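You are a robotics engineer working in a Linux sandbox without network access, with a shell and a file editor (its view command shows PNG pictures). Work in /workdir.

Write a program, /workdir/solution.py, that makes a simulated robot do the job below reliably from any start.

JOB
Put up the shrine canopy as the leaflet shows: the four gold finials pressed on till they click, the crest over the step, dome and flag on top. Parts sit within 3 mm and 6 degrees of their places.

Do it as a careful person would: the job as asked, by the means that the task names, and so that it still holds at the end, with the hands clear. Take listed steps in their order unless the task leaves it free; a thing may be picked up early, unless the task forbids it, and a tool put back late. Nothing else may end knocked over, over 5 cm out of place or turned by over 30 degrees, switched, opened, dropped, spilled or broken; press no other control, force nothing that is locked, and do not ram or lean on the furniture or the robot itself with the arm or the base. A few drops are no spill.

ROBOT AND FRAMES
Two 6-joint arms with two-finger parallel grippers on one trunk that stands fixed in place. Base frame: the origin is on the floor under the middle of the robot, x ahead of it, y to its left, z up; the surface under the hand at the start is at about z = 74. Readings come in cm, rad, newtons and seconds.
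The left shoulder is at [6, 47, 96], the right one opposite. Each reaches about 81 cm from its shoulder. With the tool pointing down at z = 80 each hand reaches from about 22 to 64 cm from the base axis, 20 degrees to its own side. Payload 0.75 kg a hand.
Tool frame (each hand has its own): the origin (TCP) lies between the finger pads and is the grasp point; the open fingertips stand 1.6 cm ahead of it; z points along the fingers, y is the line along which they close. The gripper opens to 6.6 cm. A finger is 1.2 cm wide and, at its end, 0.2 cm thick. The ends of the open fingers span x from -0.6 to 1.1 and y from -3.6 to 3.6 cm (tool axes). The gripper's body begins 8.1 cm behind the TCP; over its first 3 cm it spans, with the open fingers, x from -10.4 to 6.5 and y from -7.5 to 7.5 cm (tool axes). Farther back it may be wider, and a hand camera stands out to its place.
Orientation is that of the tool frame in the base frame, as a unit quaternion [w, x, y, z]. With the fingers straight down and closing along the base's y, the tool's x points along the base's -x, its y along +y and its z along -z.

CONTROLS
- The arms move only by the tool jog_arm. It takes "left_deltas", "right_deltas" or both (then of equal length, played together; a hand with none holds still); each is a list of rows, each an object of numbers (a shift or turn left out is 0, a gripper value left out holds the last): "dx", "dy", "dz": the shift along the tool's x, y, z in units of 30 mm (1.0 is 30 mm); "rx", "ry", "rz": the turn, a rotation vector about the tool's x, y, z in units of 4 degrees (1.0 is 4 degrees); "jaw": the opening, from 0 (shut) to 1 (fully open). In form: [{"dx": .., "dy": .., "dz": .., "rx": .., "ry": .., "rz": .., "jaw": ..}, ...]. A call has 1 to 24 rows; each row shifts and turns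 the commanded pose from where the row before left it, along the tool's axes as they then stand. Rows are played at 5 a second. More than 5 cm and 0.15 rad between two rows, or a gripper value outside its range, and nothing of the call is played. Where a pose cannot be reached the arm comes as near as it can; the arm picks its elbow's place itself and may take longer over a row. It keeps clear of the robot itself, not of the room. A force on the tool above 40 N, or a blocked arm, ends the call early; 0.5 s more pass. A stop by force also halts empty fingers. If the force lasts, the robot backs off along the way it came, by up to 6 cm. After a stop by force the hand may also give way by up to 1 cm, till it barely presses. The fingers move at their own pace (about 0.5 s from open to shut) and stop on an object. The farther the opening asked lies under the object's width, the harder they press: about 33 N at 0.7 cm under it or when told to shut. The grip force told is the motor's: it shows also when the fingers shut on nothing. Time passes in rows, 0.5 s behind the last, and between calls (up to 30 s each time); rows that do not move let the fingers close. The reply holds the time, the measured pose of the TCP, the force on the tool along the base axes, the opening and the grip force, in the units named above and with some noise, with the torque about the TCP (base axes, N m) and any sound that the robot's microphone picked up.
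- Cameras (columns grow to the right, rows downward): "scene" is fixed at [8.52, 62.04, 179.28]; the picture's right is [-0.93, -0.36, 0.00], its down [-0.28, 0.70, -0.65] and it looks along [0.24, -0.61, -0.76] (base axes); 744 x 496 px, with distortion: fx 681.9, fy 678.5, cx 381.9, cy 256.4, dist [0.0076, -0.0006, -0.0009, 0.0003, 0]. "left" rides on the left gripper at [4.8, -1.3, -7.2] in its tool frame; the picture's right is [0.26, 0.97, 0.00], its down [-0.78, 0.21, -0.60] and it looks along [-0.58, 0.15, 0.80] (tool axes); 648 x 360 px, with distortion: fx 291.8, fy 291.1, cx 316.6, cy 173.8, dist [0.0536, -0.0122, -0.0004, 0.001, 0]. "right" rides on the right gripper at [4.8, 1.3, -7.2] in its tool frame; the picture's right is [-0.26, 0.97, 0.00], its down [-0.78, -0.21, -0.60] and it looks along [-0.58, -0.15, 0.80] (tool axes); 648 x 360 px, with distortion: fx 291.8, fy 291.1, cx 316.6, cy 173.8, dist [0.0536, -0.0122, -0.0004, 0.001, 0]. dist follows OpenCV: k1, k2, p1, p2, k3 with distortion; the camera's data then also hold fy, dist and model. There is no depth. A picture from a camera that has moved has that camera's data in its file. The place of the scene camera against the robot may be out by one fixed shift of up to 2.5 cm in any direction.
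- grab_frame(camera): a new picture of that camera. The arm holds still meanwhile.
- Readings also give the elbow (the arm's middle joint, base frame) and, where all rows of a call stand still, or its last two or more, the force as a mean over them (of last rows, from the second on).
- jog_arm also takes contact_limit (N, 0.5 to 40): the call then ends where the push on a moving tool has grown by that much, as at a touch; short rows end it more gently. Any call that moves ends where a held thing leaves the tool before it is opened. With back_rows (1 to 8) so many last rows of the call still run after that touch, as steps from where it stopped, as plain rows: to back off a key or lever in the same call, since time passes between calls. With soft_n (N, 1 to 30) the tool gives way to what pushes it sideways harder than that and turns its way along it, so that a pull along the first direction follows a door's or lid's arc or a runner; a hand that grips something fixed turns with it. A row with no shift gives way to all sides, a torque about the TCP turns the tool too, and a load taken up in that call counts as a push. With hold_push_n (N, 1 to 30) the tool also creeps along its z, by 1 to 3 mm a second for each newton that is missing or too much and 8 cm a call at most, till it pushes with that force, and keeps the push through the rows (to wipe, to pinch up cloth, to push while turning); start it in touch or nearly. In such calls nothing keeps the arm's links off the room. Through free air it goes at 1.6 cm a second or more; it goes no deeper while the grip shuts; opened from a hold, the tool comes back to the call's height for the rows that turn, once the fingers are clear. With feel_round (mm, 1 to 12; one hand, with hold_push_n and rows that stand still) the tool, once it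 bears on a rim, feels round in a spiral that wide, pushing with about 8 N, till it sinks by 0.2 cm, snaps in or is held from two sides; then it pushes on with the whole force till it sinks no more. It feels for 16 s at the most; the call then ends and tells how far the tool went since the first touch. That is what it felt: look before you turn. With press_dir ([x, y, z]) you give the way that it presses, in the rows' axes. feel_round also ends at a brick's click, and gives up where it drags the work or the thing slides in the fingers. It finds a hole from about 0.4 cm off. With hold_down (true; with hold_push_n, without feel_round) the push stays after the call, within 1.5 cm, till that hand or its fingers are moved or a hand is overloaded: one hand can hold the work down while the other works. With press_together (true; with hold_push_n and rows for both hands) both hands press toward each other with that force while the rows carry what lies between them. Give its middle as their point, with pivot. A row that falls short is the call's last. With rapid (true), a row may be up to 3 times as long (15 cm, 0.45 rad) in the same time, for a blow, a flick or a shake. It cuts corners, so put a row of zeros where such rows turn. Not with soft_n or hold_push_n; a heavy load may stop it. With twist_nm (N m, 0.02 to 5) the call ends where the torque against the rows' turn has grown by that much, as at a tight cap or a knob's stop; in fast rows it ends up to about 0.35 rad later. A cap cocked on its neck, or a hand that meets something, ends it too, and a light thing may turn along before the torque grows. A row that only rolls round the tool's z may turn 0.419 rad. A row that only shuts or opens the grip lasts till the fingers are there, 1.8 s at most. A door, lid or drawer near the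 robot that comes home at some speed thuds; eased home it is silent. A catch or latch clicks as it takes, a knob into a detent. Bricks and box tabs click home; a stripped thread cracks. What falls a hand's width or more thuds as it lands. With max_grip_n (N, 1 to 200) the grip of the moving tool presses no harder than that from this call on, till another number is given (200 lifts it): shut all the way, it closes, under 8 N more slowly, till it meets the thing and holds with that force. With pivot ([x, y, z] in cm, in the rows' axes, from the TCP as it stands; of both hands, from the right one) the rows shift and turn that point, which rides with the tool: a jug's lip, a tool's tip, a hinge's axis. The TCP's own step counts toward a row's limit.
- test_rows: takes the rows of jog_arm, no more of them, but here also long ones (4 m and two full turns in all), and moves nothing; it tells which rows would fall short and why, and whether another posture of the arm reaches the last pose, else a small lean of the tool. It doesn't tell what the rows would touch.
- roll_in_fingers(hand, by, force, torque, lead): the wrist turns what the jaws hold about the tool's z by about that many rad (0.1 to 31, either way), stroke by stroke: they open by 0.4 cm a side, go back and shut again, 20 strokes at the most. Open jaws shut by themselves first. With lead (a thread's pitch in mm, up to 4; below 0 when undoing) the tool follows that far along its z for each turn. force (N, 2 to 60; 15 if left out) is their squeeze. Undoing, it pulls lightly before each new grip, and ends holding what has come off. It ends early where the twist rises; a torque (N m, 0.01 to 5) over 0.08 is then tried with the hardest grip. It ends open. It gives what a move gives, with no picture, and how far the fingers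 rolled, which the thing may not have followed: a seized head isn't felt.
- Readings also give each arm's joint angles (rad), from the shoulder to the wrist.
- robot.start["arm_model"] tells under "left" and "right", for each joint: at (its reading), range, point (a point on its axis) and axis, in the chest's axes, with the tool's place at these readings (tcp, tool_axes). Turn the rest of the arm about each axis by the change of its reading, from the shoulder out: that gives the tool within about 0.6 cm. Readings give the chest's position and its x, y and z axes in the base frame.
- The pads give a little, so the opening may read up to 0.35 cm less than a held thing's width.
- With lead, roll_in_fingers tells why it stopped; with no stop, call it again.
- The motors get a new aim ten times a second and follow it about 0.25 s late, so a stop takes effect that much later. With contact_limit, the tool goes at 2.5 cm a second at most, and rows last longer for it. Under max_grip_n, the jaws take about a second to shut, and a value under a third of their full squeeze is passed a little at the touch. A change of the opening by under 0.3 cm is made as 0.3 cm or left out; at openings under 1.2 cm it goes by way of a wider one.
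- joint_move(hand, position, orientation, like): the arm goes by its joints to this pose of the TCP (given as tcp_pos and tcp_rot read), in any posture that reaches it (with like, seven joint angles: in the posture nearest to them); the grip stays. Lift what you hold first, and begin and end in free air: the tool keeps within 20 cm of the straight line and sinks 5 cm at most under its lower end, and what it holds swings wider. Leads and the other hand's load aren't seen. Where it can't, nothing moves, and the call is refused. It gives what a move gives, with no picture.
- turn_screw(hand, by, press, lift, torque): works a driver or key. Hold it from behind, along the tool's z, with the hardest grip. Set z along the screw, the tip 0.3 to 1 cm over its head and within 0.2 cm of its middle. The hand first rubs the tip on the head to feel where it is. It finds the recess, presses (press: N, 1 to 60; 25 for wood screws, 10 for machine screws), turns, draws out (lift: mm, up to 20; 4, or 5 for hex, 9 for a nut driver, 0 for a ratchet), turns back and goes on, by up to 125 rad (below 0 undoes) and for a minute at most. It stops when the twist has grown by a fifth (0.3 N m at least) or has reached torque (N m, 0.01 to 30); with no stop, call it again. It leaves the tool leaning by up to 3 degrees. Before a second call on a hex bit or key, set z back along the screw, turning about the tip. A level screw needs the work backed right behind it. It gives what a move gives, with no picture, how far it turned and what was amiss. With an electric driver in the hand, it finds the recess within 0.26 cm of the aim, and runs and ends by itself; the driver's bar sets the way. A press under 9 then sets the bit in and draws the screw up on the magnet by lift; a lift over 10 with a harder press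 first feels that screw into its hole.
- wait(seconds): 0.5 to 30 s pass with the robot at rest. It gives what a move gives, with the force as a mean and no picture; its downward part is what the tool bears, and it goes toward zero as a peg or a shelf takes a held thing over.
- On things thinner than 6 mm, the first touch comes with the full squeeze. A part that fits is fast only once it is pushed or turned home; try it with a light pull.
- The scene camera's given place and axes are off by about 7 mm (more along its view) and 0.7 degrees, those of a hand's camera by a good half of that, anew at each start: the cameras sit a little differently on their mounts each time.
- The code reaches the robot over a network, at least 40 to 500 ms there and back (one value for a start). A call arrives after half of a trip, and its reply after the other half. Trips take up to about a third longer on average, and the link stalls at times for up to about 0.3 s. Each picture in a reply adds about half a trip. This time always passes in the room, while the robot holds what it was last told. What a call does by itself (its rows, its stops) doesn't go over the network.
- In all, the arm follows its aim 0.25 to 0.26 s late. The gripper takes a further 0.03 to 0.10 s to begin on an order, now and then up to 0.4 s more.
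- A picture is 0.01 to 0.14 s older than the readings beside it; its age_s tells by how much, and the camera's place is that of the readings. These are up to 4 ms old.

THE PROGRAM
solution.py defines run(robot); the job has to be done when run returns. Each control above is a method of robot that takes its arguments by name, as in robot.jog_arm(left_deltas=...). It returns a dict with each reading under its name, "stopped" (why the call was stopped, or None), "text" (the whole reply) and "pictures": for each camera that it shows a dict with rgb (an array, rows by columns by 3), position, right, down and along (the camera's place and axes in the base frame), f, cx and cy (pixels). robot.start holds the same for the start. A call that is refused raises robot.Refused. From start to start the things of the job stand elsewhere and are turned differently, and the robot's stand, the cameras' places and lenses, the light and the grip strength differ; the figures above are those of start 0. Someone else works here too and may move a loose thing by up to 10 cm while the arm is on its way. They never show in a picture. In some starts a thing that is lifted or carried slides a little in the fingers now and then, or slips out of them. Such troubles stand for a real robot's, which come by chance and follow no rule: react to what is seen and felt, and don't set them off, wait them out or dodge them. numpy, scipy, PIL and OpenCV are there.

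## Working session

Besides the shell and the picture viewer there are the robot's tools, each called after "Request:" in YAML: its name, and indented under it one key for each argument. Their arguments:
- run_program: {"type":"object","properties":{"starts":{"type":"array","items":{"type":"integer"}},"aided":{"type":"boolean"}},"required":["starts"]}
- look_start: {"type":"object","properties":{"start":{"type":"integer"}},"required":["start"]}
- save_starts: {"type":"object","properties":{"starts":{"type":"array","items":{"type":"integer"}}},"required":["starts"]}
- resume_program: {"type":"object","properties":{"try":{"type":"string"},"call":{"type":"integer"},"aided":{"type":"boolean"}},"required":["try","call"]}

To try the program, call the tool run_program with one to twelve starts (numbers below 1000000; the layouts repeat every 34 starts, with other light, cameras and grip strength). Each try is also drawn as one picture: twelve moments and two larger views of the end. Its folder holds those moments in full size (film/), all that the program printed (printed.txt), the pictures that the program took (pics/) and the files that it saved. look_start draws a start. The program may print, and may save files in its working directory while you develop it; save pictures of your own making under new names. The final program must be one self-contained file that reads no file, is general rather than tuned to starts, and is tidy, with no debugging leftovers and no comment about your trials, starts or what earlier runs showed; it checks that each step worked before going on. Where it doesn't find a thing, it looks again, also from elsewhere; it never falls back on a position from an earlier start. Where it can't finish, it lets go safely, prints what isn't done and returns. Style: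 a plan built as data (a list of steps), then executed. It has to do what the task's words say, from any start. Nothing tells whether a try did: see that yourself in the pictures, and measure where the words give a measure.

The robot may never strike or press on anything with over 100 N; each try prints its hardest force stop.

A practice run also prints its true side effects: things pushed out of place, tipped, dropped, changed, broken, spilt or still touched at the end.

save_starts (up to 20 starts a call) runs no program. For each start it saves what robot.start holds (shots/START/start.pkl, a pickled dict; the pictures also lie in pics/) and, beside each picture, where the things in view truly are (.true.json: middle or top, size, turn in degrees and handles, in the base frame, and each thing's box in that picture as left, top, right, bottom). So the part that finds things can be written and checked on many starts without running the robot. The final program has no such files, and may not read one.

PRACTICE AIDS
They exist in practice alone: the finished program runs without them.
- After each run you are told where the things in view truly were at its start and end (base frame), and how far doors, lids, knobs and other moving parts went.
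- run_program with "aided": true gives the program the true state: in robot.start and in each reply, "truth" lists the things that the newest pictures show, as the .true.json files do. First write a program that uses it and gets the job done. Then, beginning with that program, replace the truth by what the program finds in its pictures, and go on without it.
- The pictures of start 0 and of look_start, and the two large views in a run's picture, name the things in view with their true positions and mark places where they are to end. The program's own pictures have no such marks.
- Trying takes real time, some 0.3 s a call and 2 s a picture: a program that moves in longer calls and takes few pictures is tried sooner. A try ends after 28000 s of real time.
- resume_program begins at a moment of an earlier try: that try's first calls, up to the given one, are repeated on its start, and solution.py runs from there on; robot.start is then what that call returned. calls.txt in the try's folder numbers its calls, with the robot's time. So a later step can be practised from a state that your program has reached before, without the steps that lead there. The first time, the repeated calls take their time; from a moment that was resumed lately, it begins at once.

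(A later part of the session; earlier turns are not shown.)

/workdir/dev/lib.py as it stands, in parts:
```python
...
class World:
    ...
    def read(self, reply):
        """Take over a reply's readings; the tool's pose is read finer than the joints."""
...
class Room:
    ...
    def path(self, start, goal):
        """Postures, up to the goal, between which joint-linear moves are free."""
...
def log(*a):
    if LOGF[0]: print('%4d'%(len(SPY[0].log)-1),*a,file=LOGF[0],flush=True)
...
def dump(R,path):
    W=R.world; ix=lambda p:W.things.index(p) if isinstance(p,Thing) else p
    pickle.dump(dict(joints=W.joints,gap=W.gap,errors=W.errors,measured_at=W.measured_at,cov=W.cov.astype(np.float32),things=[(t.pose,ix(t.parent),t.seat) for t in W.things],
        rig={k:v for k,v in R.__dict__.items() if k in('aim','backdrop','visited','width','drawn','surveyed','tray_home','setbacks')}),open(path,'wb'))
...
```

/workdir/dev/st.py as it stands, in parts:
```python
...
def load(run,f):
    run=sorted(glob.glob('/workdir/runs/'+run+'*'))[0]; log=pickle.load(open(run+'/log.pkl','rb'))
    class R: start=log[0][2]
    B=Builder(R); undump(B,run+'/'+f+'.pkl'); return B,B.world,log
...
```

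```bash
cd /workdir && cat dev/st.py; cat > tmp/q1.py <<'E'
import pickle,sys,numpy as np
np.set_printoptions(precision=2,suppress=True,linewidth=200)
run,a,b,h=sys.argv[1],int(sys.argv[2]),int(sys.argv[3]),sys.argv[4]
L=pickle.load(open(f'runs/{run}/log.pkl','rb'))
for i in range(a,min(b,len(L))):
    n,args,r=L[i]
    if n=='grab_frame': continue
    if not isinstance(r,dict) or f'{h}_joint angles' not in r:
        print(i,n,'like',np.round(args.get('like',[]),2),str(r)[:80]); continue
    print(i,n,args.get('hand',''),'like',np.round(args.get('like',[]),2),'q',np.array(r[f'{h}_joint angles']),'p',np.array(r[f'{h}_tcp_pos']),'F',np.array(r[f'{h}_contact_force']),'STOP' if r['stopped'] else '')
E
python3 tmp/q1.py 040_start139 1060 1082 left; echo; python3 tmp/q1.py 040_start138 922 950 left; python3 tmp/q1.py 040_start138 1003 1012 left
```

```text
"""load(run, file) -> a Builder in the state of a dump"""
import sys; sys.path.insert(0,'/workdir/dev')
from off import *
import lib
def load(run,f):
    run=sorted(glob.glob('/workdir/runs/'+run+'*'))[0]; log=pickle.load(open(run+'/log.pkl','rb'))
    class R: start=log[0][2]
    B=Builder(R); undump(B,run+'/'+f+'.pkl'); return B,B.world,log
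def truth_at(log,call,name):
    for n,k,rep in log[call::-1]:
        T=[t for t in rep.get('truth') or [] if name in t['name']]
        if T: return [(t['centre'],t['tilt'],t['yaw']) for t in T]
1060 jog_arm  like [] q [0.47 0.55 0.   1.4  0.76 1.35 2.69] p [42.14 13.56 92.88] F [ 4.9 -2.5  5.2] 
1061 jog_arm  like [] q [0.47 0.55 0.   1.4  0.76 1.35 2.69] p [42.11 13.56 92.83] F [ 3.2 -0.6  3.6] 
1062 jog_arm  like [] q [0.47 0.55 0.   1.41 0.76 1.35 2.69] p [42.09 13.58 92.77] F [ 1.  -0.9  3.5] 
1065 joint_move right like [0.42 0.02 0.   1.61 0.38 1.17 0.44] q [0.47 0.55 0.   1.41 0.76 1.35 2.69] p [42.07 13.58 92.72] F [0.6 0.8 2.7] 
1066 joint_move right like [ 0.01 -0.54  0.    1.99 -0.03  1.7  -0.03] q [0.47 0.55 0.   1.41 0.76 1.35 2.69] p [42.07 13.56 92.7 ] F [0.4 0.6 2.3] 
1067 wait  like [] q [0.47 0.55 0.   1.41 0.76 1.35 2.69] p [42.06 13.56 92.68] F [ 2.8 -0.6  2.3] 
1068 joint_move like [ 0.8   0.59  0.    0.77  1.03  0.93 -1.1 ] {'refused': 'it found no way there; nothing moved'}
1069 joint_move left like [0.64 0.56 0.   1.08 0.9  1.14 0.8 ] q [0.64 0.57 0.   1.1  0.89 1.13 0.8 ] p [ 44.26   0.9  102.88] F [-14.6   9.9  -3.3] 
1070 joint_move left like [ 0.8   0.59  0.    0.77  1.03  0.93 -1.1 ] q [ 0.8   0.95  0.    0.11  0.84  1.24 -0.74] p [ 42.    -9.96 115.18] F [ 22.  -24.2  18.5] STOP
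1071 joint_move left like [ 0.89  0.77  0.    0.76  1.17  0.76 -1.31] q [ 0.83  1.05  0.    0.13  0.89  1.17 -0.8 ] p [ 41.86 -12.95 109.54] F [ 4.2 -7.3 -1.3] STOP
1072 joint_move left like [ 0.89  0.77  0.    0.76  1.17  0.76 -1.31] q [ 0.85  1.09  0.    0.13  0.91  1.11 -0.84] p [ 41.35 -14.6  107.6 ] F [ 10.3 -14.1   5.4] STOP
1073 joint_move left like [ 0.89  0.77  0.    0.76  1.17  0.76 -1.31] q [ 0.87  1.12  0.    0.13  0.93  1.06 -0.87] p [ 41.11 -15.79 106.33] F [ 5.5 -8.9  4.3] STOP
1074 joint_move left like [ 0.89  0.77  0.    0.76  1.17  0.76 -1.31] q [ 0.87  1.14  0.    0.13  0.93  1.05 -0.86] p [ 40.94 -16.26 105.31] F [ 14.1 -20.4  11.5] STOP
1075 joint_move left like [ 0.89  0.77  0.    0.76  1.17  0.76 -1.31] q [ 0.88  1.14  0.    0.13  0.93  1.03 -0.89] p [ 41.07 -16.58 105.12] F [ 3.7 -5.5  3.5] STOP
1076 joint_move left like [ 0.89  0.77  0.    0.76  1.17  0.76 -1.31] q [ 0.88  1.15  0.    0.12  0.93  1.02 -0.89] p [ 41.24 -16.76 104.85] F [ 16.6 -23.9  12.9] STOP
1077 joint_move left like [ 0.89  0.77  0.    0.76  1.17  0.76 -1.31] q [ 0.88  1.15  0.    0.13  0.93  1.   -0.9 ] p [ 41.28 -16.91 104.67] F [ 2.7 -4.4  3.7] STOP
1078 joint_move left like [ 0.75  0.41  0.    1.23  0.9  -0.18 -0.58] q [ 0.75  0.46  0.    1.22  0.92 -0.18 -0.59] p [ 57.77   2.42 116.82] F [13.3 -8.9 -2.2] 
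1079 joint_move left like [ 0.98  0.66  0.    2.1  -0.18 -0.94  0.06] q [ 0.98  0.67  0.    2.1  -0.18 -0.93  0.06] p [33.54  1.21 82.76] F [ 2.7 -3.2  3.9] 
1080 wait  like [] q [ 0.98  0.67  0.    2.1  -0.18 -0.93  0.06] p [33.45  1.27 82.73] F [ 1.9 -3.9  3.4] 

924 joint_move right like [-0.   -0.55  0.    1.99  0.03  1.66  0.02] q [0.73 0.64 0.   0.97 1.26 0.66 2.55] p [ 48.9   -7.49 110.55] F [-7.5  7.4 -0.9] 
925 wait  like [] q [0.73 0.64 0.   0.97 1.26 0.66 2.55] p [ 48.9   -7.49 110.55] F [-6.7  5.8  0.1] 
926 joint_move like [ 0.76  0.55  0.    0.75  0.45  1.43 -0.82] {'refused': 'it found no way there; nothing moved'}
927 joint_move left like [0.75 0.59 0.   0.86 0.86 1.04 0.86] q [0.74 1.   0.   0.04 0.73 1.44 1.21] p [ 44.11  -6.23 110.84] F [ 11.8 -12.   11.3] 
928 joint_move like [ 0.76  0.55  0.    0.75  0.45  1.43 -0.82] {'refused': 'it found no way there; nothing moved'}
929 joint_move left like [0.75 0.57 0.   0.8  0.66 1.23 0.02] q [0.76 1.01 0.   0.03 0.62 1.63 0.27] p [ 42.87  -3.6  107.6 ] F [ 2.4 -2.4 -4.5] 
930 joint_move left like [ 0.76  0.55  0.    0.75  0.45  1.43 -0.82] q [ 0.76  0.96  0.    0.03  0.46  1.82 -0.65] p [ 42.42   0.38 107.38] F [ 1.1 -1.3 -5.8] 
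931 wait  like [] q [ 0.76  0.96  0.    0.03  0.46  1.82 -0.66] p [ 42.41   0.42 107.42] F [ 0.3 -1.9 -6.4] 
933 joint_move right like [ 0.4  -0.15  0.    2.1  -0.13  0.37  0.12] q [ 0.76  0.96  0.    0.03  0.46  1.82 -0.66] p [ 42.39   0.49 107.53] F [ 1.8 -1.2 -4. ] 
934 joint_move right like [ 0.8   0.23  0.    2.21 -0.28 -0.92  0.21] q [ 0.76  0.96  0.    0.03  0.46  1.82 -0.66] p [ 42.38   0.49 107.62] F [ 2.  -1.3 -4.8] 
935 wait  like [] q [ 0.76  0.96  0.    0.03  0.46  1.82 -0.66] p [ 42.38   0.5  107.66] F [ 0.6 -3.  -3.8] 
938 joint_move right like [ 0.4  -0.18  0.    2.09 -0.12  0.37  0.11] q [ 0.76  0.95  0.    0.03  0.45  1.82 -0.66] p [ 42.36   0.52 107.77] F [ 2.6 -2.7 -3.6] 
939 joint_move right like [-0.   -0.55  0.    1.98  0.04  1.66  0.01] q [ 0.76  0.95  0.    0.03  0.45  1.82 -0.66] p [ 42.37   0.55 107.86] F [ 2.1 -1.9 -3.1] 
940 wait  like [] q [ 0.76  0.95  0.    0.03  0.45  1.82 -0.66] p [ 42.37   0.56 107.89] F [ 3.  -2.4 -2.2] 
941 joint_move left like [ 0.75  0.53  0.    0.8   0.47  1.39 -0.83] q [ 0.76  0.95  0.    0.03  0.45  1.82 -0.66] p [ 42.36   0.58 107.9 ] F [ 2.2 -2.3 -2.8] 
942 wait  like [] q [ 0.76  0.95  0.    0.03  0.45  1.82 -0.66] p [ 42.36   0.58 107.93] F [ 2.  -1.7 -2. ] 
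944 joint_move right like [ 0.4  -0.16  0.    2.1  -0.13  0.37  0.12] q [ 0.76  0.95  0.    0.03  0.45  1.82 -0.66] p [ 42.35   0.6  108.03] F [ 3.3 -1.6 -2. ] 
945 joint_move right like [ 0.81  0.22  0.    2.2  -0.28 -0.9   0.22] q [ 0.76  0.95  0.    0.03  0.45  1.82 -0.66] p [ 42.35   0.61 108.08] F [ 2.6 -2.6 -1.6] 
946 wait  like [] q [ 0.76  0.95  0.    0.03  0.45  1.82 -0.66] p [ 42.33   0.62 108.12] F [ 3.  -2.1 -1.3] 
949 joint_move right like [ 0.4  -0.18  0.    2.08 -0.12  0.38  0.11] q [ 0.76  0.95  0.    0.03  0.45  1.82 -0.66] p [ 42.34   0.63 108.17] F [ 2.1 -3.1 -1. ] 
1003 joint_move right like [0.87 0.1  0.   1.59 0.25 0.64 0.51] q [ 0.77  0.95  0.    0.03  0.44  1.81 -0.62] p [ 42.55   0.36 107.77] F [ 3.8 -2.4  0. ] 
1004 wait  like [] q [ 0.77  0.95  0.    0.03  0.44  1.81 -0.62] p [ 42.55   0.36 107.79] F [ 2.8 -2.8 -0.5] 
1007 joint_move right like [-0.   -0.55  0.    1.99  0.03  1.66  0.01] q [ 0.77  0.95  0.    0.03  0.44  1.81 -0.62] p [ 42.52   0.36 107.83] F [ 3.  -2.3  0. ] 
1008 wait  like [] q [ 0.77  0.95  0.    0.03  0.44  1.81 -0.62] p [ 42.52   0.37 107.85] F [ 3.4 -3.2  1.5] 
1009 joint_move left like [ 0.27  0.76  0.    0.73  0.57  1.29 -0.96] q [ 0.53  1.05  0.    0.07  0.5   1.74 -0.71] p [ 53.65   8.5  101.61] F [ 3.6 -5.4 -3.1] STOP
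1010 joint_move left like [-0.11  0.61  0.    1.46  0.68  0.75 -1.26] q [ 0.29  1.16  0.    0.12  0.48  1.63 -0.77] p [63.36 20.52 93.81] F [ 3.8 -2.1 -4.8] STOP
1011 joint_move left like [ 0.13  0.27  0.    1.06  0.27  1.67 -0.39] q [ 0.24  1.07  0.    0.13  0.43  1.8  -0.58] p [61.62 24.96 97.58] F [15.  -3.4  7.6] STOP
```

```bash
cd /workdir && cat src/10_maths.py | sed -n '60,125p'; cat dev/spy.py | head -120
```

```text
def between(start, goal, share):
    """The pose a share of the way from one to another."""
    return start @ from_twist(share * to_twist(inv(start) @ goal))


def apart_by(start, goal):
    """How far the rim of a board moves between two poses."""
    twist = to_twist(inv(start) @ goal)
    return norm(twist[:2]) + 10 * abs(twist[5])


SHOULDER = {"left": np.array([6.0, 47.0, 96.0]), "right": np.array([6.0, -47.0, 96.0])}
MIRROR = {"left": np.array([-1, 1, 1, -1, 1, -1]), "right": np.ones(6)}
JOINT_AXES = (2, 1, 1, 2, 1, 2)
UPPER_ARM, FOREARM, HAND_LENGTH = np.array([5.955, 0.0, 30.0]), 30.0, 19.974
JOINT_LOW = np.array([-3.05, -1.81, 0.2, -3.05, -1.83, -3.05])
JOINT_HIGH = np.array([3.05, 1.22, 3.1, 3.05, 2.19, 3.05])


def links(hand, joints):
    """Frames of the six joints, and last that of the tool, for joint angles (..., 6)."""
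    joints = np.asarray(joints) * MIRROR[hand]
    steps = (SHOULDER[hand], (0, 0, 0), UPPER_ARM, (0, 0, FOREARM), (0, 0, 0), (0, 0, 0))
    frames, frame = [], np.eye(4)
    for k, (step, axis) in enumerate(zip(steps, JOINT_AXES)):
        frame = frame @ shift(step) @ turn(axis, joints[..., k])
        frames.append(frame)
    return frames + [frame @ shift(0, 0, HAND_LENGTH)]


def forward(hand, joints):
    return links(hand, joints)[-1]


def jacobian(hand, joints):
    """Twist of the tool, in its own frame, for each joint's turn."""
    frames = links(hand, joints)
    back = inv(frames[-1])
    columns = [adjoint(back @ frame)[:, 3 + axis] for frame, axis in zip(frames, JOINT_AXES)]
    return np.array(columns).T * MIRROR[hand]


def inverse(hand, tool, flip=False):
    """Joint angles (elbow up) for tool poses, and the reach that is left to the wrist."""
    wrist = tool[..., :3, 3] - HAND_LENGTH * tool[..., :3, 2] - SHOULDER[hand]
    upper, crook = norm(UPPER_ARM), np.arctan2(UPPER_ARM[0], UPPER_ARM[2])
    span = norm(wrist, axis=-1)
    bend = np.arccos(np.clip((span ** 2 - upper ** 2 - FOREARM ** 2) / (2 * upper * FOREARM), -1, 1))
    waist = heading(wrist)
    pitch = (np.arctan2(norm(wrist[..., :2], axis=-1), wrist[..., 2]) - crook
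             - np.arctan2(FOREARM * np.sin(bend), upper + FOREARM * np.cos(bend)))
    rest = turn(1, -pitch - bend - crook) @ turn(2, -waist) @ tool
    roll, nod = heading(rest[..., :3, 2]), lean_of(rest)
    spin = np.arctan2(rest[..., 2, 1], -rest[..., 2, 0])
    half = np.where(flip, np.pi, 0.0)
    joints = [waist, pitch, bend + crook, wrap(roll + half), np.where(flip, -nod, nod), wrap(spin + half)]
    return np.stack(joints, -1) * MIRROR[hand], upper + FOREARM - span




# ---- development harness (never part of the final program)
import pickle, time, os, traceback, sys
np.set_printoptions(precision=2, suppress=True, linewidth=200)
LOGF=[None]; SPY=[None]; STEPS=set()
def log(*a):
    if LOGF[0]: print('%4d'%(len(SPY[0].log)-1),*a,file=LOGF[0],flush=True)
class Spy:
    def __init__(s, robot):
        s.r = robot; s.start = robot.start; s.Refused = robot.Refused; s.log = [('start', {}, robot.start)]; s.last = robot.start; s.snaps=[]; s.truth=robot.start.get('truth')
    def __getattr__(s, name):
        def call(**k):
            try: rep = getattr(s.r, name)(**k)
            except s.Refused as e:
                s.log.append((name, k, {'refused': str(e)})); log('REFUSED', name, e); raise
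            slim = dict(rep); slim['pictures'] = {c: {a: b for a, b in p.items() if a != 'rgb'} for c, p in rep.get('pictures', {}).items()}
            s.log.append((name, k, slim)); s.truth=rep.get('truth')
            if 'clock' in rep:
                s.last = rep
                if tail(rep): log('TEXT', name, tail(rep)[:260])
            return rep
        return call
def tail(rep): return ' | '.join(l for l in rep['text'].split('\n') if not l.startswith(('left_', 'right_', 'chest', 'clock')) and 'joints allow' not in l and not l.startswith('stops so far') and ' mean' not in l[:40])
def seen(R,t): return ' '.join('%d/%d'%tuple(R.world.tally(s,t)) for s in R.sights)
def true_finial(R,part):
    p=R.world.pose(part)[:3,3]; T=SPY[0] and SPY[0].truth
    return [(t['centre'],t['tilt']) for t in T or [] if part.name in t['name'] and norm(np.array(t['centre'][:2])-p[:2])<3]
def true_near(goal):
    T=SPY[0] and SPY[0].truth
    return [(t['centre'],t['tilt']) for t in T or [] if 'finial' in t['name'] and norm(np.array(t['centre'][:2])-goal[:2,3])<4]
def log_step(R,at):
    if at not in STEPS and SPY[0]:
        STEPS.add(at); W=R.world
        log('==',PLAN[at][0],'t',SPY[0].last.get('clock'),'cpu %.0f'%time.process_time())
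        if at==1: log([(n,W.named(n).pose[:3,3],round(np.degrees(heading(W.named(n).pose[:,0])))) for n in KIT])
        if LOGF[0]: dump(R,'state_%d.pkl'%at)
def log_trouble(R):
    tb=traceback.extract_tb(sys.exc_info()[2]); log('!! TROUBLE',sys.exc_info()[1],'|',' '.join(f.name for f in tb[1:]))
    if LOGF[0]: dump(R,'trouble_%d.pkl'%(len(SPY[0].log)-1))
def dump(R,path):
    W=R.world; ix=lambda p:W.things.index(p) if isinstance(p,Thing) else p
    pickle.dump(dict(joints=W.joints,gap=W.gap,errors=W.errors,measured_at=W.measured_at,cov=W.cov.astype(np.float32),things=[(t.pose,ix(t.parent),t.seat) for t in W.things],
        rig={k:v for k,v in R.__dict__.items() if k in('aim','backdrop','visited','width','drawn','surveyed','tray_home','setbacks')}),open(path,'wb'))
def undump(R,path):
    d=pickle.load(open(path,'rb')); W=R.world
    for k in('joints','gap','errors','measured_at'): setattr(W,k,d[k])
    W.cov=d['cov'].astype(float)
    seats=[a[2] for _,_,a in PLAN if len(a)==3]
    for t,(p,par,seat) in zip(W.things,d['things']): t.pose,t.parent,t.seat=p,W.things[par] if isinstance(par,int) else par,None if seat is None else min(seats,key=lambda s:norm(s-seat))
    R.__dict__.update(d['rig'])
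_update=World.update
def _recorded(W,view):
    out=_update(W,view); r=SPY[0]
    if r: r.snaps.append(dict(call=len(r.log)-1,hand=view.hand,joints=dict(W.joints),gap=dict(W.gap),errors={h:e.copy() for h,e in W.errors.items()},measured_at=dict(W.measured_at),things=[(t.name,W.pose(t),out.get(t,(0,0))) for t in W.things]))
    return out
World.update=_recorded
def after(cls,name,fn):
    old=getattr(cls,name)
    def new(s,*a,**k):
        out=old(s,*a,**k)
        if LOGF[0]:
            try: fn(s,out,*a,**k)
            except Exception as e: log('LOGFAIL',name,repr(e))
        return out
    setattr(cls,name,new)
def before(cls,name,fn):
    old=getattr(cls,name)
    def new(s,*a,**k):
        if LOGF[0]:
            try: fn(s,*a,**k)
            except Exception as e: log('LOGFAIL',name,repr(e))
        return old(s,*a,**k)
    setattr(cls,name,new)
D6=(1,1,1,57,57,57)
after(Rig,'glide',lambda s,o,hand,goal,step=1,pivot=0,push=0: push>10 and log('      press',push,tail(s.reply),to_twist(inv(goal)@s.world.tool(hand))*D6,s.reply[hand+'_contact_force'],s.world.gap[hand],true_near(goal)))
after(Scout,'relocate',lambda s,o,t: o and log('   relocated',t.name,s.world.tally(s.sights[-1],t),s.world.pose(t)[:3,3],lean_of(t.pose)*57))
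after(Scout,'confirm',lambda s,o,t: log('   confirm',t.name,o,seen(s,t),s.world.pose(t)[:3,3],'rel',None if t.parent is None else to_twist(t.pose)*D6))
after(Handler,'close_in',lambda s,o,hand,goal,back: log('      close',back,o,(inv(s.world.tool(hand))@goal@shift(0,0,-back))[:3,3],s.reply[hand+'_contact_force']))
before(Handler,'pick',lambda s,hand,part,lean,i: log(part.name,hand,i,np.degrees(lean_of(grasps_of(part.name).tools[i]@DOWN)).round(),grasps_of(part.name).tools[i][:3,3]))
for _n in('pull_nearer','set_down','draw'): before(Handler,_n,lambda s,*a,_n=_n: log('  ',_n,getattr(a[0],'name',a[0])))
after(Handler,'hand_over',lambda s,o,g,part,*a: log('   hand_over',g,part.name,o,seen(s,part)))
after(Builder,'best_hand',lambda s,o,part,*a: log('   best hand',part.name,o))
after(Builder,'seat',lambda s,o,part,place,spin: log('   seated',s.offset(part,place)*D6,seen(s,part),true_finial(s,part)))
_insist=Rig.insist
def _ins(s,*things):
    f=sys._getframe(1)
    if f.f_code.co_name=='measure':
        q=f.f_locals['self']; log('   tip',q.tip_now(),'rot',np.degrees(to_twist(inv(q.world.pose(q.base)@q.seat)@q.world.pose(q.part))[3:]),s.reply.get(q.hand+'_contact_force'),seen(s,q.part),seen(s,q.base),true_finial(s,q.part))
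    elif f.f_code.co_name in('inspect','draw'): log('   insist',[(t.name,seen(s,t),to_twist(t.pose)*D6) for t in things])
    return _insist(s,*things)
Rig.insist=_ins
_follow=follow_in_grip
def follow_in_grip(world,view,part,m,e):
    again=_follow(world,view,part,m,e)
    if again: log('   followed',part.name,(m,e),world.tally(again,part))
    return again
def _step(at,action):
    def go(R,*a):
        log_step(R,at)
        try: return action(R,*a)
        except Exception: log_trouble(R); raise
    return go
PLAN[:]=[(t,_step(k,f),a) for k,(t,f,a) in enumerate(PLAN)]
Builder.recover=_step(0,Builder.recover)
_run=run
def run(robot):
    r=SPY[0]=Spy(robot); LOGF[0]=open('log.txt','w')
    try: _run(r)
    except Exception: traceback.print_exc(); log(traceback.format_exc())
    finally:
        log('END t',r.last.get('clock'),'cpu %.0f'%time.process_time()); pickle.dump(r.log,open('log.pkl','wb')); pickle.dump(r.snaps,open('snaps.pkl','wb'))
```

```bash
cd /workdir && cat > tmp/q2.py <<'E'
import pickle,sys,glob,numpy as np
sys.path.insert(0,'/workdir')
ns={}
exec(open('src/00_head.py').read()+open('src/10_maths.py').read(),ns)
forward,inverse=ns['forward'],ns['inverse']
np.set_printoptions(precision=2,suppress=True,linewidth=220)
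rows=[]
for f in sorted(glob.glob('runs/0[2-4]*/log.pkl')):
    try: L=pickle.load(open(f,'rb'))
    except Exception as e: continue
    last=L[0][2]
    for i,(n,a,r) in enumerate(L):
        if n=='joint_move' and 'like' in a:
            h=a['hand']; like=np.delete(a['like'],2); q0=np.delete(last[f'{h}_joint angles'],2)
            if 'refused' in r: rows.append((f,i,h,q0,like,None,'ref'));continue
            q=np.delete(r[f'{h}_joint angles'],2)
            rows.append((f,i,h,q0,like,q,'stop' if r['stopped'] else 'ok'))
        if 'left_joint angles' in r: last=r
pickle.dump(rows,open('tmp/jm.pkl','wb'))
print(len(rows))
for f,i,h,q0,like,q,s in rows:
    if q is not None and (np.abs(q-like).max()>0.15 or s=='stop'):
        print(f[5:-8],i,h[0],s,'from',q0,'like',like,'got',q,'miss',np.linalg.norm((forward(h,q)-forward(h,like))[:3,3]).round(1))
E
python3 tmp/q2.py | cut -c1-230 | tail -70
```

```text
27636
025_start6 1032 r stop from [ 0.72  0.07  1.69 -0.02  1.13 -0.09] like [ 1.    0.57  0.9  -0.02  1.43 -0.08] got [ 0.72  0.07  1.68 -0.02  1.14 -0.09] miss 19.2
029_start13 148 l stop from [ 0.26  1.06  0.64  0.78  1.45 -1.54] like [ 0.34  0.64  0.42  0.96  1.26 -1.33] got [ 0.3   1.    0.54  0.86  1.36 -1.43] miss 29.5
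030_start23 579 l stop from [0.94 1.1  0.73 1.51 0.46 1.81] like [0.89 0.38 0.93 1.09 1.01 1.22] got [0.92 0.98 0.81 1.39 0.64 1.59] miss 32.0
031_start3 478 r stop from [ 0.96  1.11  0.54 -0.88  0.78  1.02] like [ 1.07  0.18  0.69 -0.83  0.14  1.29] got [ 1.    0.9   0.57 -0.91  0.61  1.04] miss 54.9
032_start43 275 r ok from [ 1.26  0.42  1.18  1.67 -0.18 -1.  ] like [ 1.22  0.4   1.36  1.03  0.06 -0.29] got [ 1.22  0.42  1.36  1.23  0.05 -0.49] miss 1.6
032_start44 289 r ok from [ 0.74  0.36  2.15  0.13 -0.78 -1.85] like [ 0.85  0.37  1.92 -0.31 -0.02 -0.28] got [ 0.85  0.38  1.94  0.1  -0.02 -0.68] miss 0.8
033_start36 150 l stop from [ 0.19  1.12  0.46  0.33  1.54 -1.44] like [ 0.39  0.38  0.53  0.18  1.4  -1.22] got [ 0.22  1.09  0.48  0.32  1.52 -1.4 ] miss 42.2
033_start37 439 r stop from [ 0.96  1.09  0.56 -0.89  0.76  1.04] like [ 0.89  0.37  0.72 -0.83  0.66  0.79] got [ 0.94  0.98  0.63 -0.88  0.73  0.98] miss 39.6
033_start42 110 r stop from [ 0.92  0.57  1.44  0.05  1.1  -0.05] like [ 0.44  0.26  1.87  0.07  0.94 -0.01] got [ 0.52  0.33  1.8   0.07  0.98 -0.02] miss 3.7
035_start103 835 r stop from [0.65 0.1  2.1  0.55 0.21 0.54] like [ 0.73 -0.01  2.05  0.83 -0.06  0.48] got [ 0.73  0.02  2.06  0.78 -0.05  0.53] miss 2.5
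035_start104 571 r stop from [0.92 0.88 0.45 0.02 1.65 0.16] like [0.45 0.14 1.22 0.03 1.66 0.09] got [0.86 0.85 0.58 0.03 1.65 0.14] miss 29.4
035_start110 862 r stop from [ 0.37  0.18  2.08  0.29  0.65 -0.8 ] like [ 0.35  0.35  1.09 -0.02  1.26 -0.36] got [ 0.35  0.35  1.19  0.01  1.2  -0.4 ] miss 3.5
035_start111 122 l ok from [ 0.83  0.55  2.05 -0.06 -0.97  0.05] like [ 0.99  0.77  2.06 -0.07 -1.51  0.06] got [ 0.99  0.77  2.07  3.05  1.5  -3.05] miss 0.7
037_start118 89 r stop from [ 1.    0.58  1.43  0.    1.13 -0.02] like [ 0.64  0.14  2.06  0.01  0.9  -0.04] got [ 0.78  0.32  1.82  0.01  0.99 -0.03] miss 7.6
038_start119 168 r stop from [0.61 0.95 0.84 0.77 0.94 1.98] like [0.36 0.35 0.81 1.03 0.72 1.58] got [0.46 0.79 0.88 0.93 0.81 1.72] miss 35.3
040_start136 256 r ok from [ 0.92  0.07  2.25 -0.18 -0.53 -0.58] like [ 0.92  0.31  1.36 -0.17  0.06  1.78] got [ 0.92  0.31  1.38 -0.01  0.05  1.63] miss 1.0
040_start138 927 l ok from [0.73 0.64 0.97 1.26 0.66 2.55] like [0.75 0.59 0.86 0.86 1.04 0.86] got [0.74 1.   0.04 0.73 1.44 1.21] miss 1.4
040_start138 929 l ok from [0.74 1.   0.04 0.73 1.44 1.21] like [0.75 0.57 0.8  0.66 1.23 0.02] got [0.76 1.01 0.03 0.62 1.63 0.27] miss 3.5
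040_start138 930 l ok from [0.76 1.01 0.03 0.62 1.63 0.27] like [ 0.76  0.55  0.75  0.45  1.43 -0.82] got [ 0.76  0.96  0.03  0.46  1.82 -0.65] miss 3.2
040_start138 941 l ok from [ 0.76  0.95  0.03  0.45  1.82 -0.66] like [ 0.75  0.53  0.8   0.47  1.39 -0.83] got [ 0.76  0.95  0.03  0.45  1.82 -0.66] miss 2.3
040_start138 952 l ok from [ 0.76  0.95  0.03  0.45  1.82 -0.66] like [ 0.76  0.52  0.81  0.45  1.37 -0.8 ] got [ 0.76  0.95  0.03  0.45  1.82 -0.64] miss 1.8
040_start138 961 l ok from [ 0.76  0.95  0.03  0.45  1.82 -0.63] like [ 0.76  0.53  0.8   0.45  1.38 -0.8 ] got [ 0.76  0.95  0.03  0.45  1.82 -0.63] miss 1.9
040_start138 980 l ok from [ 0.75  0.98  0.03  0.46  1.83 -0.6 ] like [ 0.76  0.52  0.81  0.44  1.37 -0.79] got [ 0.76  0.97  0.03  0.44  1.81 -0.62] miss 3.3
040_start138 991 l ok from [ 0.76  0.96  0.03  0.44  1.81 -0.62] like [ 0.76  0.52  0.82  0.45  1.37 -0.8 ] got [ 0.76  0.96  0.03  0.44  1.81 -0.62] miss 2.8
040_start138 1000 l ok from [ 0.77  0.96  0.03  0.44  1.81 -0.62] like [ 0.76  0.54  0.78  0.45  1.4  -0.81] got [ 0.77  0.96  0.03  0.44  1.81 -0.62] miss 2.5
040_start138 1009 l stop from [ 0.77  0.95  0.03  0.44  1.81 -0.62] like [ 0.27  0.76  0.73  0.57  1.29 -0.96] got [ 0.53  1.05  0.07  0.5   1.74 -0.71] miss 15.4
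040_start138 1010 l stop from [ 0.53  1.05  0.07  0.5   1.74 -0.71] like [-0.11  0.61  1.46  0.68  0.75 -1.26] got [ 0.29  1.16  0.12  0.48  1.63 -0.77] miss 25.4
040_start138 1011 l stop from [ 0.29  1.16  0.12  0.48  1.63 -0.77] like [ 0.13  0.27  1.06  0.27  1.67 -0.39] got [ 0.24  1.07  0.13  0.43  1.8  -0.58] miss 20.7
040_start139 1070 l stop from [0.64 0.57 1.1  0.89 1.13 0.8 ] like [ 0.8   0.59  0.77  1.03  0.93 -1.1 ] got [ 0.8   0.95  0.11  0.84  1.24 -0.74] miss 3.8
040_start139 1071 l stop from [ 0.8   0.95  0.11  0.84  1.24 -0.74] like [ 0.89  0.77  0.76  1.17  0.76 -1.31] got [ 0.83  1.05  0.13  0.89  1.17 -0.8 ] miss 3.0
040_start139 1072 l stop from [ 0.83  1.05  0.13  0.89  1.17 -0.8 ] like [ 0.89  0.77  0.76  1.17  0.76 -1.31] got [ 0.85  1.09  0.13  0.91  1.11 -0.84] miss 2.6
040_start139 1073 l stop from [ 0.85  1.09  0.13  0.91  1.11 -0.84] like [ 0.89  0.77  0.76  1.17  0.76 -1.31] got [ 0.87  1.12  0.13  0.93  1.06 -0.87] miss 3.5
040_start139 1074 l stop from [ 0.87  1.12  0.13  0.93  1.06 -0.87] like [ 0.89  0.77  0.76  1.17  0.76 -1.31] got [ 0.87  1.14  0.13  0.93  1.05 -0.86] miss 4.5
040_start139 1075 l stop from [ 0.87  1.14  0.13  0.93  1.05 -0.86] like [ 0.89  0.77  0.76  1.17  0.76 -1.31] got [ 0.88  1.14  0.13  0.93  1.03 -0.89] miss 4.7
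040_start139 1076 l stop from [ 0.88  1.14  0.13  0.93  1.03 -0.89] like [ 0.89  0.77  0.76  1.17  0.76 -1.31] got [ 0.88  1.15  0.12  0.93  1.02 -0.89] miss 5.0
040_start139 1077 l stop from [ 0.88  1.15  0.12  0.93  1.02 -0.89] like [ 0.89  0.77  0.76  1.17  0.76 -1.31] got [ 0.88  1.15  0.13  0.93  1.   -0.9 ] miss 5.2
```

```bash
cd /workdir && cat > tmp/q3.py <<'E'
import pickle,sys,glob,numpy as np
ns={}
exec(open('src/00_head.py').read()+open('src/10_maths.py').read(),ns)
forward,inverse=ns['forward'],ns['inverse']
np.set_printoptions(precision=2,suppress=True,linewidth=220)
rows=[]
for f in sorted(glob.glob('runs/0[3-4]*/log.pkl')):
    try: L=pickle.load(open(f,'rb'))
    except Exception as e: continue
    last=L[0][2]; prev=None
    for i,(n,a,r) in enumerate(L):
        if n=='joint_move' and 'like' in a:
            h=a['hand']; like=np.delete(a['like'],2); q0=np.delete(last[f'{h}_joint angles'],2)
            if 'refused' in r: rows.append((f,i,h,q0,like,None,'ref',0,r['refused'],last[f'{h}_finger_gap']));prev=n;continue
            q=np.delete(r[f'{h}_joint angles'],2)
            rows.append((f,i,h,q0,like,q,'stop' if r['stopped'] else 'ok',r['clock']-last['clock'] if prev=='joint_move' else np.nan,r['text'],last[f'{h}_finger_gap']))
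        prev=n
        if 'left_joint angles' in r: last=r
pickle.dump(rows,open('tmp/jm.pkl','wb'))
from collections import Counter
print(Counter(r[8][:90] for r in rows if r[6]=='ref'))
print('big spin with straight elbow')
for f,i,h,q0,like,q,s,dt,tx,g in rows:
    if abs(like[5]-q0[5])>1.2 and max(like[2],q0[2])<1.35:
        print(f[5:-8],i,h[0],s,'from',q0,'like',like,'got',None if q is None else q[2],'dt %.1f'%dt,g)
print([r[8] for r in rows if r[0].endswith('040_start138/log.pkl') and r[1]==927][0])
E
python3 tmp/q3.py | cut -c1-230 | tail -90
```

```text
039_start131 22 r ok from [ 0.48  0.61  1.11 -0.24  1.56 -0.59] like [ 0.76  0.54  1.14 -0.22  1.19 -2.02] got 1.145 dt nan 6.59
039_start131 45 l ok from [1.1  0.46 1.31 0.06 1.07 0.82] like [0.53 0.51 1.32 0.08 1.26 2.09] got 1.323 dt nan 6.59
039_start131 54 l ok from [-0.1   0.52  1.27  0.83  1.55  0.86] like [ 0.56  0.46  1.25  0.28  1.15 -1.7 ] got 1.264 dt nan 6.59
039_start131 190 r ok from [ 0.89  0.67  1.28 -0.18  0.65  0.24] like [ 0.95  0.6   1.15 -0.2   0.8   1.86] got 1.161 dt nan 2.21
039_start131 245 r ref from [ 0.73  0.85  1.09 -0.5  -0.75 -1.76] like [ 0.96  0.49  1.23 -0.95  0.04 -0.19] got None dt 0.0 0.49
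039_start131 357 l ok from [ 0.75  0.65  1.13 -0.12  1.14 -2.  ] like [ 0.72  0.57  1.19  0.08  1.3  -0.52] got 1.182 dt nan 2.08
039_start131 609 l ok from [0.2  0.52 0.95 0.51 1.27 1.23] like [0.79 0.81 0.81 0.36 0.69 2.69] got 0.801 dt 2.3 1.94
039_start131 696 l ok from [0.38 0.76 1.32 0.16 1.55 0.11] like [ 0.57  0.64  1.11 -0.01  1.33 -1.27] got 1.121 dt nan 1.92
039_start131 697 l ok from [ 0.57  0.69  1.12 -0.01  1.33 -1.27] like [ 0.77  0.57  0.9  -0.18  1.11 -2.65] got 0.899 dt 2.2 1.92
040_start120 120 l ok from [0.55 0.77 1.16 0.83 1.27 1.01] like [ 0.76  0.61  1.32  0.    1.11 -2.28] got 1.325 dt nan 2.3
040_start120 209 l ok from [0.55 0.77 1.17 0.83 1.26 1.  ] like [ 0.76  0.62  1.33 -0.    1.1  -2.28] got 1.332 dt nan 2.3
040_start132 43 l ok from [ 0.38  0.62  1.13  0.12  1.99 -0.33] like [ 0.62  0.63  1.2   0.3   1.18 -1.65] got 1.204 dt nan 6.59
040_start132 50 l ok from [ 0.89  0.46  1.32 -0.48  1.96 -1.27] like [ 1.12  0.69  1.08 -0.17  1.41  0.72] got 1.094 dt nan 6.59
040_start132 120 l ok from [ 0.19  0.43  1.05 -0.29  1.04 -0.21] like [ 0.01  0.65  1.21  0.37  1.29 -1.46] got 1.21 dt 1.7 2.22
040_start132 188 l ok from [ 1.11  0.42  1.33 -0.46  0.98 -1.16] like [ 1.24  0.95  0.88 -0.57  1.26  1.45] got 0.906 dt 2.7 0.48
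040_start133 462 l ok from [ 0.77  0.71  0.88  0.03  1.34 -0.31] like [ 0.19  0.54  1.23  0.8   1.39 -1.79] got 1.229 dt 1.9 3.24
040_start133 775 l ok from [0.74 0.55 1.21 0.24 1.41 1.52] like [ 1.16  0.58  1.05 -0.24  1.42 -2.03] got 1.047 dt 3.5 1.92
040_start134 52 l ok from [ 0.82  0.76  1.12  0.3   0.86 -0.03] like [ 0.82  0.45  1.3  -0.01  1.11  2.49] got 1.293 dt nan 6.59
040_start134 330 l ok from [ 0.65  0.54  1.2   0.08  1.16 -0.93] like [ 1.16  0.73  1.17 -0.48  1.08  1.26] got 1.192 dt 2.4 0.48
040_start134 520 l ok from [ 0.89  0.58  1.25  0.02  0.79 -0.28] like [ 0.24  0.49  1.31  0.76  1.13 -1.56] got 1.312 dt nan 3.23
040_start134 694 r ok from [ 0.89  0.43  1.27  0.01  1.13 -1.8 ] like [ 0.78  0.43  1.22  0.05  1.17 -0.38] got 1.239 dt nan 3.58
040_start135 23 r ok from [ 0.35  0.62  1.18  0.15  1.83 -0.06] like [ 0.78  0.56  1.14 -0.03  1.35 -1.28] got 1.15 dt nan 6.59
040_start135 35 r ok from [ 0.47  0.54  1.3  -0.24  1.44 -2.51] like [0.94 0.55 1.33 0.01 0.97 0.62] got 1.323 dt nan 6.59
040_start135 44 l ok from [ 0.34  0.57  1.26  0.16  1.81 -0.08] like [ 1.12  0.61  1.21 -0.14  1.05  1.19] got 1.22 dt nan 6.59
040_start135 57 l ok from [ 0.77  0.4   1.29 -0.02  1.44  2.19] like [ 0.94  0.6   1.26 -0.1   0.99  0.2 ] got 1.274 dt nan 6.59
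040_start135 186 r ok from [ 0.84  0.84  1.1  -0.06  0.92  1.69] like [ 0.7   0.66  1.3  -0.15  0.97 -2.52] got 1.302 dt nan 2.27
040_start135 279 r ok from [ 1.17  0.81  1.13 -0.58  1.21  0.1 ] like [ 1.19  0.71  1.24 -0.61  0.97  1.43] got 1.236 dt nan 2.23
040_start135 300 l ok from [ 1.28  0.39  1.01 -0.87  1.17  0.3 ] like [ 1.32  0.93  0.93 -0.73  1.16  1.51] got 0.937 dt 1.7 0.48
040_start135 774 l ok from [ 0.71  0.33  1.2   0.09  0.96 -1.15] like [ 1.17  0.69  0.87 -0.06  1.3   0.07] got 0.885 dt 1.8 1.91
040_start137 118 l ok from [ 0.76  0.61  1.27  0.39  0.85 -0.02] like [ 0.53  0.4   1.1   0.51  0.84 -1.37] got 1.11 dt nan 3.51
040_start137 298 l ok from [ 0.68  0.62  1.23 -0.17  1.3   2.33] like [ 0.82  0.78  1.01 -0.02  1.29  0.83] got 1.028 dt 1.8 0.48
040_start137 518 r ok from [ 0.92  0.61  1.19 -0.27  1.17 -0.56] like [ 1.    0.61  1.21 -0.22  1.08  0.74] got 1.215 dt nan 2.07
040_start137 577 l ref from [ 0.56  0.68  0.87 -0.18  1.74 -0.15] like [ 1.05  0.81  0.79 -0.45  0.86 -2.44] got None dt 0.0 1.92
040_start138 141 l ok from [0.49 0.68 0.91 0.73 1.11 2.41] like [ 0.13  0.89  0.8   0.59  1.37 -1.6 ] got 0.81 dt 3.9 3.5
040_start138 573 l ref from [ 0.61  0.46  0.98  0.01  1.39 -0.26] like [0.85 0.72 1.   0.28 0.66 2.83] got None dt 0.0 1.9
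040_start138 574 l ok from [ 0.61  0.46  0.98  0.01  1.39 -0.26] like [0.73 0.57 0.98 0.15 1.02 1.29] got 0.984 dt 2.5 1.9
040_start138 575 l ok from [0.73 0.62 0.98 0.15 1.02 1.27] like [0.85 0.72 1.   0.28 0.66 2.83] got 1.002 dt 2.4 1.9
040_start138 619 l ok from [ 0.91  0.47  1.07 -0.39  0.95  1.6 ] like [1.05 0.61 1.08 0.04 0.97 0.02] got 1.08 dt 2.1 1.9
040_start138 840 l ref from [0.77 0.6  1.06 0.87 0.54 2.18] like [ 0.87  0.41  1.13  0.13  1.07 -0.2 ] got None dt 0.0 1.88
040_start138 926 l ref from [0.73 0.64 0.97 1.26 0.66 2.55] like [ 0.76  0.55  0.75  0.45  1.43 -0.82] got None dt 0.0 0.34
040_start138 927 l ok from [0.73 0.64 0.97 1.26 0.66 2.55] like [0.75 0.59 0.86 0.86 1.04 0.86] got 0.035 dt 3.6 0.34
040_start138 928 l ref from [0.74 1.   0.04 0.73 1.44 1.21] like [ 0.76  0.55  0.75  0.45  1.43 -0.82] got None dt 0.0 0.34
040_start139 25 r ok from [ 0.64  0.57  1.2  -0.27  1.51 -0.76] like [ 0.01  0.45  1.15 -0.2   1.71 -2.3 ] got 1.162 dt nan 6.6
040_start139 136 l ok from [ 0.91  0.73  1.11 -0.32  0.55 -1.18] like [0.41 0.55 1.01 0.43 0.77 0.02] got 1.019 dt 1.7 3.5
040_start139 137 l ok from [0.41 0.59 1.02 0.42 0.77 0.02] like [0.28 0.87 1.   0.8  1.06 1.53] got 1.007 dt 1.8 3.5
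040_start139 379 r ok from [ 0.94  0.62  1.18 -0.03  1.37  0.99] like [ 0.93  0.63  1.12 -0.28  1.5  -0.81] got 1.127 dt nan 2.09
040_start139 441 l ok from [ 0.79  0.64  1.28 -0.85  0.82  1.3 ] like [ 0.87  0.36  1.21  0.17  0.76 -0.29] got 1.236 dt nan 1.89
040_start139 485 l ok from [ 0.55  0.67  1.06 -0.07  1.18  0.09] like [ 0.7   0.26  1.07  0.35  1.36 -1.55] got 1.091 dt nan 1.83
040_start139 747 r ref from [ 1.14  0.99  0.97 -0.73  0.62 -2.14] like [ 0.74  0.27  0.96  0.39  1.48 -0.17] got None dt 0.0 1.96
040_start139 779 l ok from [ 1.37  0.78  1.06 -1.1   0.66  0.54] like [ 1.21  0.82  0.83 -0.84  1.72  1.87] got 0.841 dt nan 3.6
040_start139 793 l ok from [ 0.83  0.83  0.99 -0.7   0.6   1.59] like [ 0.97  0.71  0.91 -0.21  0.71  0.26] got 0.93 dt 1.7 1.94
040_start139 925 l ok from [ 1.27  0.94  1.02 -0.42 -0.4  -0.42] like [ 1.53  0.96  0.94  0.14 -0.62  1.41] got 0.951 dt nan 3.52
040_start139 1070 l stop from [0.64 0.57 1.1  0.89 1.13 0.8 ] like [ 0.8   0.59  0.77  1.03  0.93 -1.1 ] got 0.112 dt 3.7 0.32
040_start140 35 r ok from [ 1.09  0.64  1.29 -0.85  1.83 -1.32] like [ 1.16  0.66  1.24 -0.54  1.23  0.11] got 1.25 dt nan 6.6
040_start140 50 l ok from [ 0.81  0.57  1.13 -0.19  1.4   2.04] like [ 1.03  0.66  1.17 -0.19  1.23  0.38] got 1.171 dt nan 6.6
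040_start140 53 l ok from [ 1.03  0.67  1.17 -0.19  1.23  0.37] like [ 0.66  0.69  1.04 -0.29  1.84 -1.04] got 1.056 dt nan 6.6
040_start140 183 r ok from [ 0.47  1.01  0.99 -0.36  0.36  1.1 ] like [ 0.06  0.61  1.02 -0.23  1.16 -0.51] got 1.016 dt nan 1.14
040_start140 335 l ok from [ 0.7   0.62  1.21 -0.16  1.54  2.59] like [ 0.81  0.68  1.23 -0.07  1.18  0.89] got 1.246 dt 2.3 0.48
040_start140 378 l ok from [0.91 0.61 1.2  0.05 1.38 1.05] like [ 0.91  0.62  1.17 -0.19  1.5  -0.74] got 1.176 dt nan 2.08
040_start140 382 l ok from [ 0.91  0.63  1.18 -0.19  1.5  -0.74] like [ 0.74  0.64  1.29 -0.81  1.12  1.64] got 1.285 dt nan 3.68
040_start140 616 l ok from [0.26 0.82 1.32 0.23 1.83 0.23] like [0.38 0.48 1.12 0.1  1.68 1.75] got 1.138 dt nan 1.91
040_start140 916 l ok from [0.98 0.43 1.18 0.14 0.54 1.51] like [ 1.01  0.43  1.13 -0.17  0.63 -2.14] got 1.14 dt nan 2.02
040_start140 930 l ref from [ 0.99  0.61  0.93 -0.12  0.65 -2.18] like [ 0.79  0.52  0.79  0.43  1.45 -0.8 ] got None dt 0.0 0.33
040_start141 350 r ok from [ 0.93  0.39  1.14 -0.06  1.63 -1.16] like [ 1.09  0.65  1.29 -0.05  1.21  0.57] got 1.293 dt nan 2.07
040_start141 357 r ok from [ 1.1   0.72  1.19 -0.05  1.26  1.19] like [ 0.86  0.57  1.16  0.23  0.62 -0.37] got 1.168 dt nan 3.67
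040_start141 372 r ok from [ 0.97  0.6   0.9  -0.32  1.35 -0.13] like [ 0.98  0.55  0.91 -0.72  2.12  2.11] got 0.925 dt 2.5 1.99
040_start141 725 l ok from [ 0.97  0.6   1.    0.01  1.25 -0.08] like [0.85 0.38 1.23 0.25 1.45 1.66] got 1.22 dt nan 3.56
040_start141 738 l ok from [0.84 0.47 1.33 0.26 1.33 1.61] like [ 1.27  0.59  1.02 -0.28  1.46 -1.61] got 1.025 dt 3.1 1.93
040_start142 286 l ok from [ 0.92  0.6   1.2   0.14  1.13 -0.71] like [ 1.06  0.54  1.25 -0.17  1.06  1.18] got 1.246 dt 2.2 2.11
040_start142 419 l ok from [ 1.03  0.65  1.12 -0.06  1.37  1.8 ] like [0.88 0.59 1.14 0.14 1.54 0.5 ] got 1.138 dt nan 2.09
040_start142 928 r ok from [1.03 0.36 1.15 0.3  0.92 0.29] like [ 0.94  0.37  1.22  0.67  0.83 -2.  ] got 1.216 dt nan 1.98
clock: 1312.0
left_tcp_pos: [44.11, -6.23, 110.84]
left_tcp_rot: [-0.122, -0.135, 0.875, -0.448]
left_contact_force: [11.8, -12.0, 11.3]
left_moment: [-0.13, -0.1, 0.23]
left_finger_gap: 0.34
left_finger_force: 33.0
left_joint angles: [0.745, 1.005, 0.0, 0.035, 0.733, 1.438, 1.21]
left_elbow: [26.99, 27.61, 107.0]
right_tcp_pos: [26.19, -46.32, 108.17]
right_tcp_rot: [0.009, 0.004, 1.0, 0.016]
right_contact_force: [7.5, 0.8, 2.6]
right_moment: [0.06, -0.26, 0.0]
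right_finger_gap: 2.74
right_finger_force: 0.1
right_joint angles: [0.002, -0.529, 0.0, 1.991, 0.031, 1.662, 0.012]
right_elbow: [-3.99, -47.0, 124.89]
chest position: [-0.01, 0.01, 95.99]
chest axes: [[1.0, 0.0, 0.0], [0.0, 1.0, 0.0], [0.0, 0.0, 1.0]]
```

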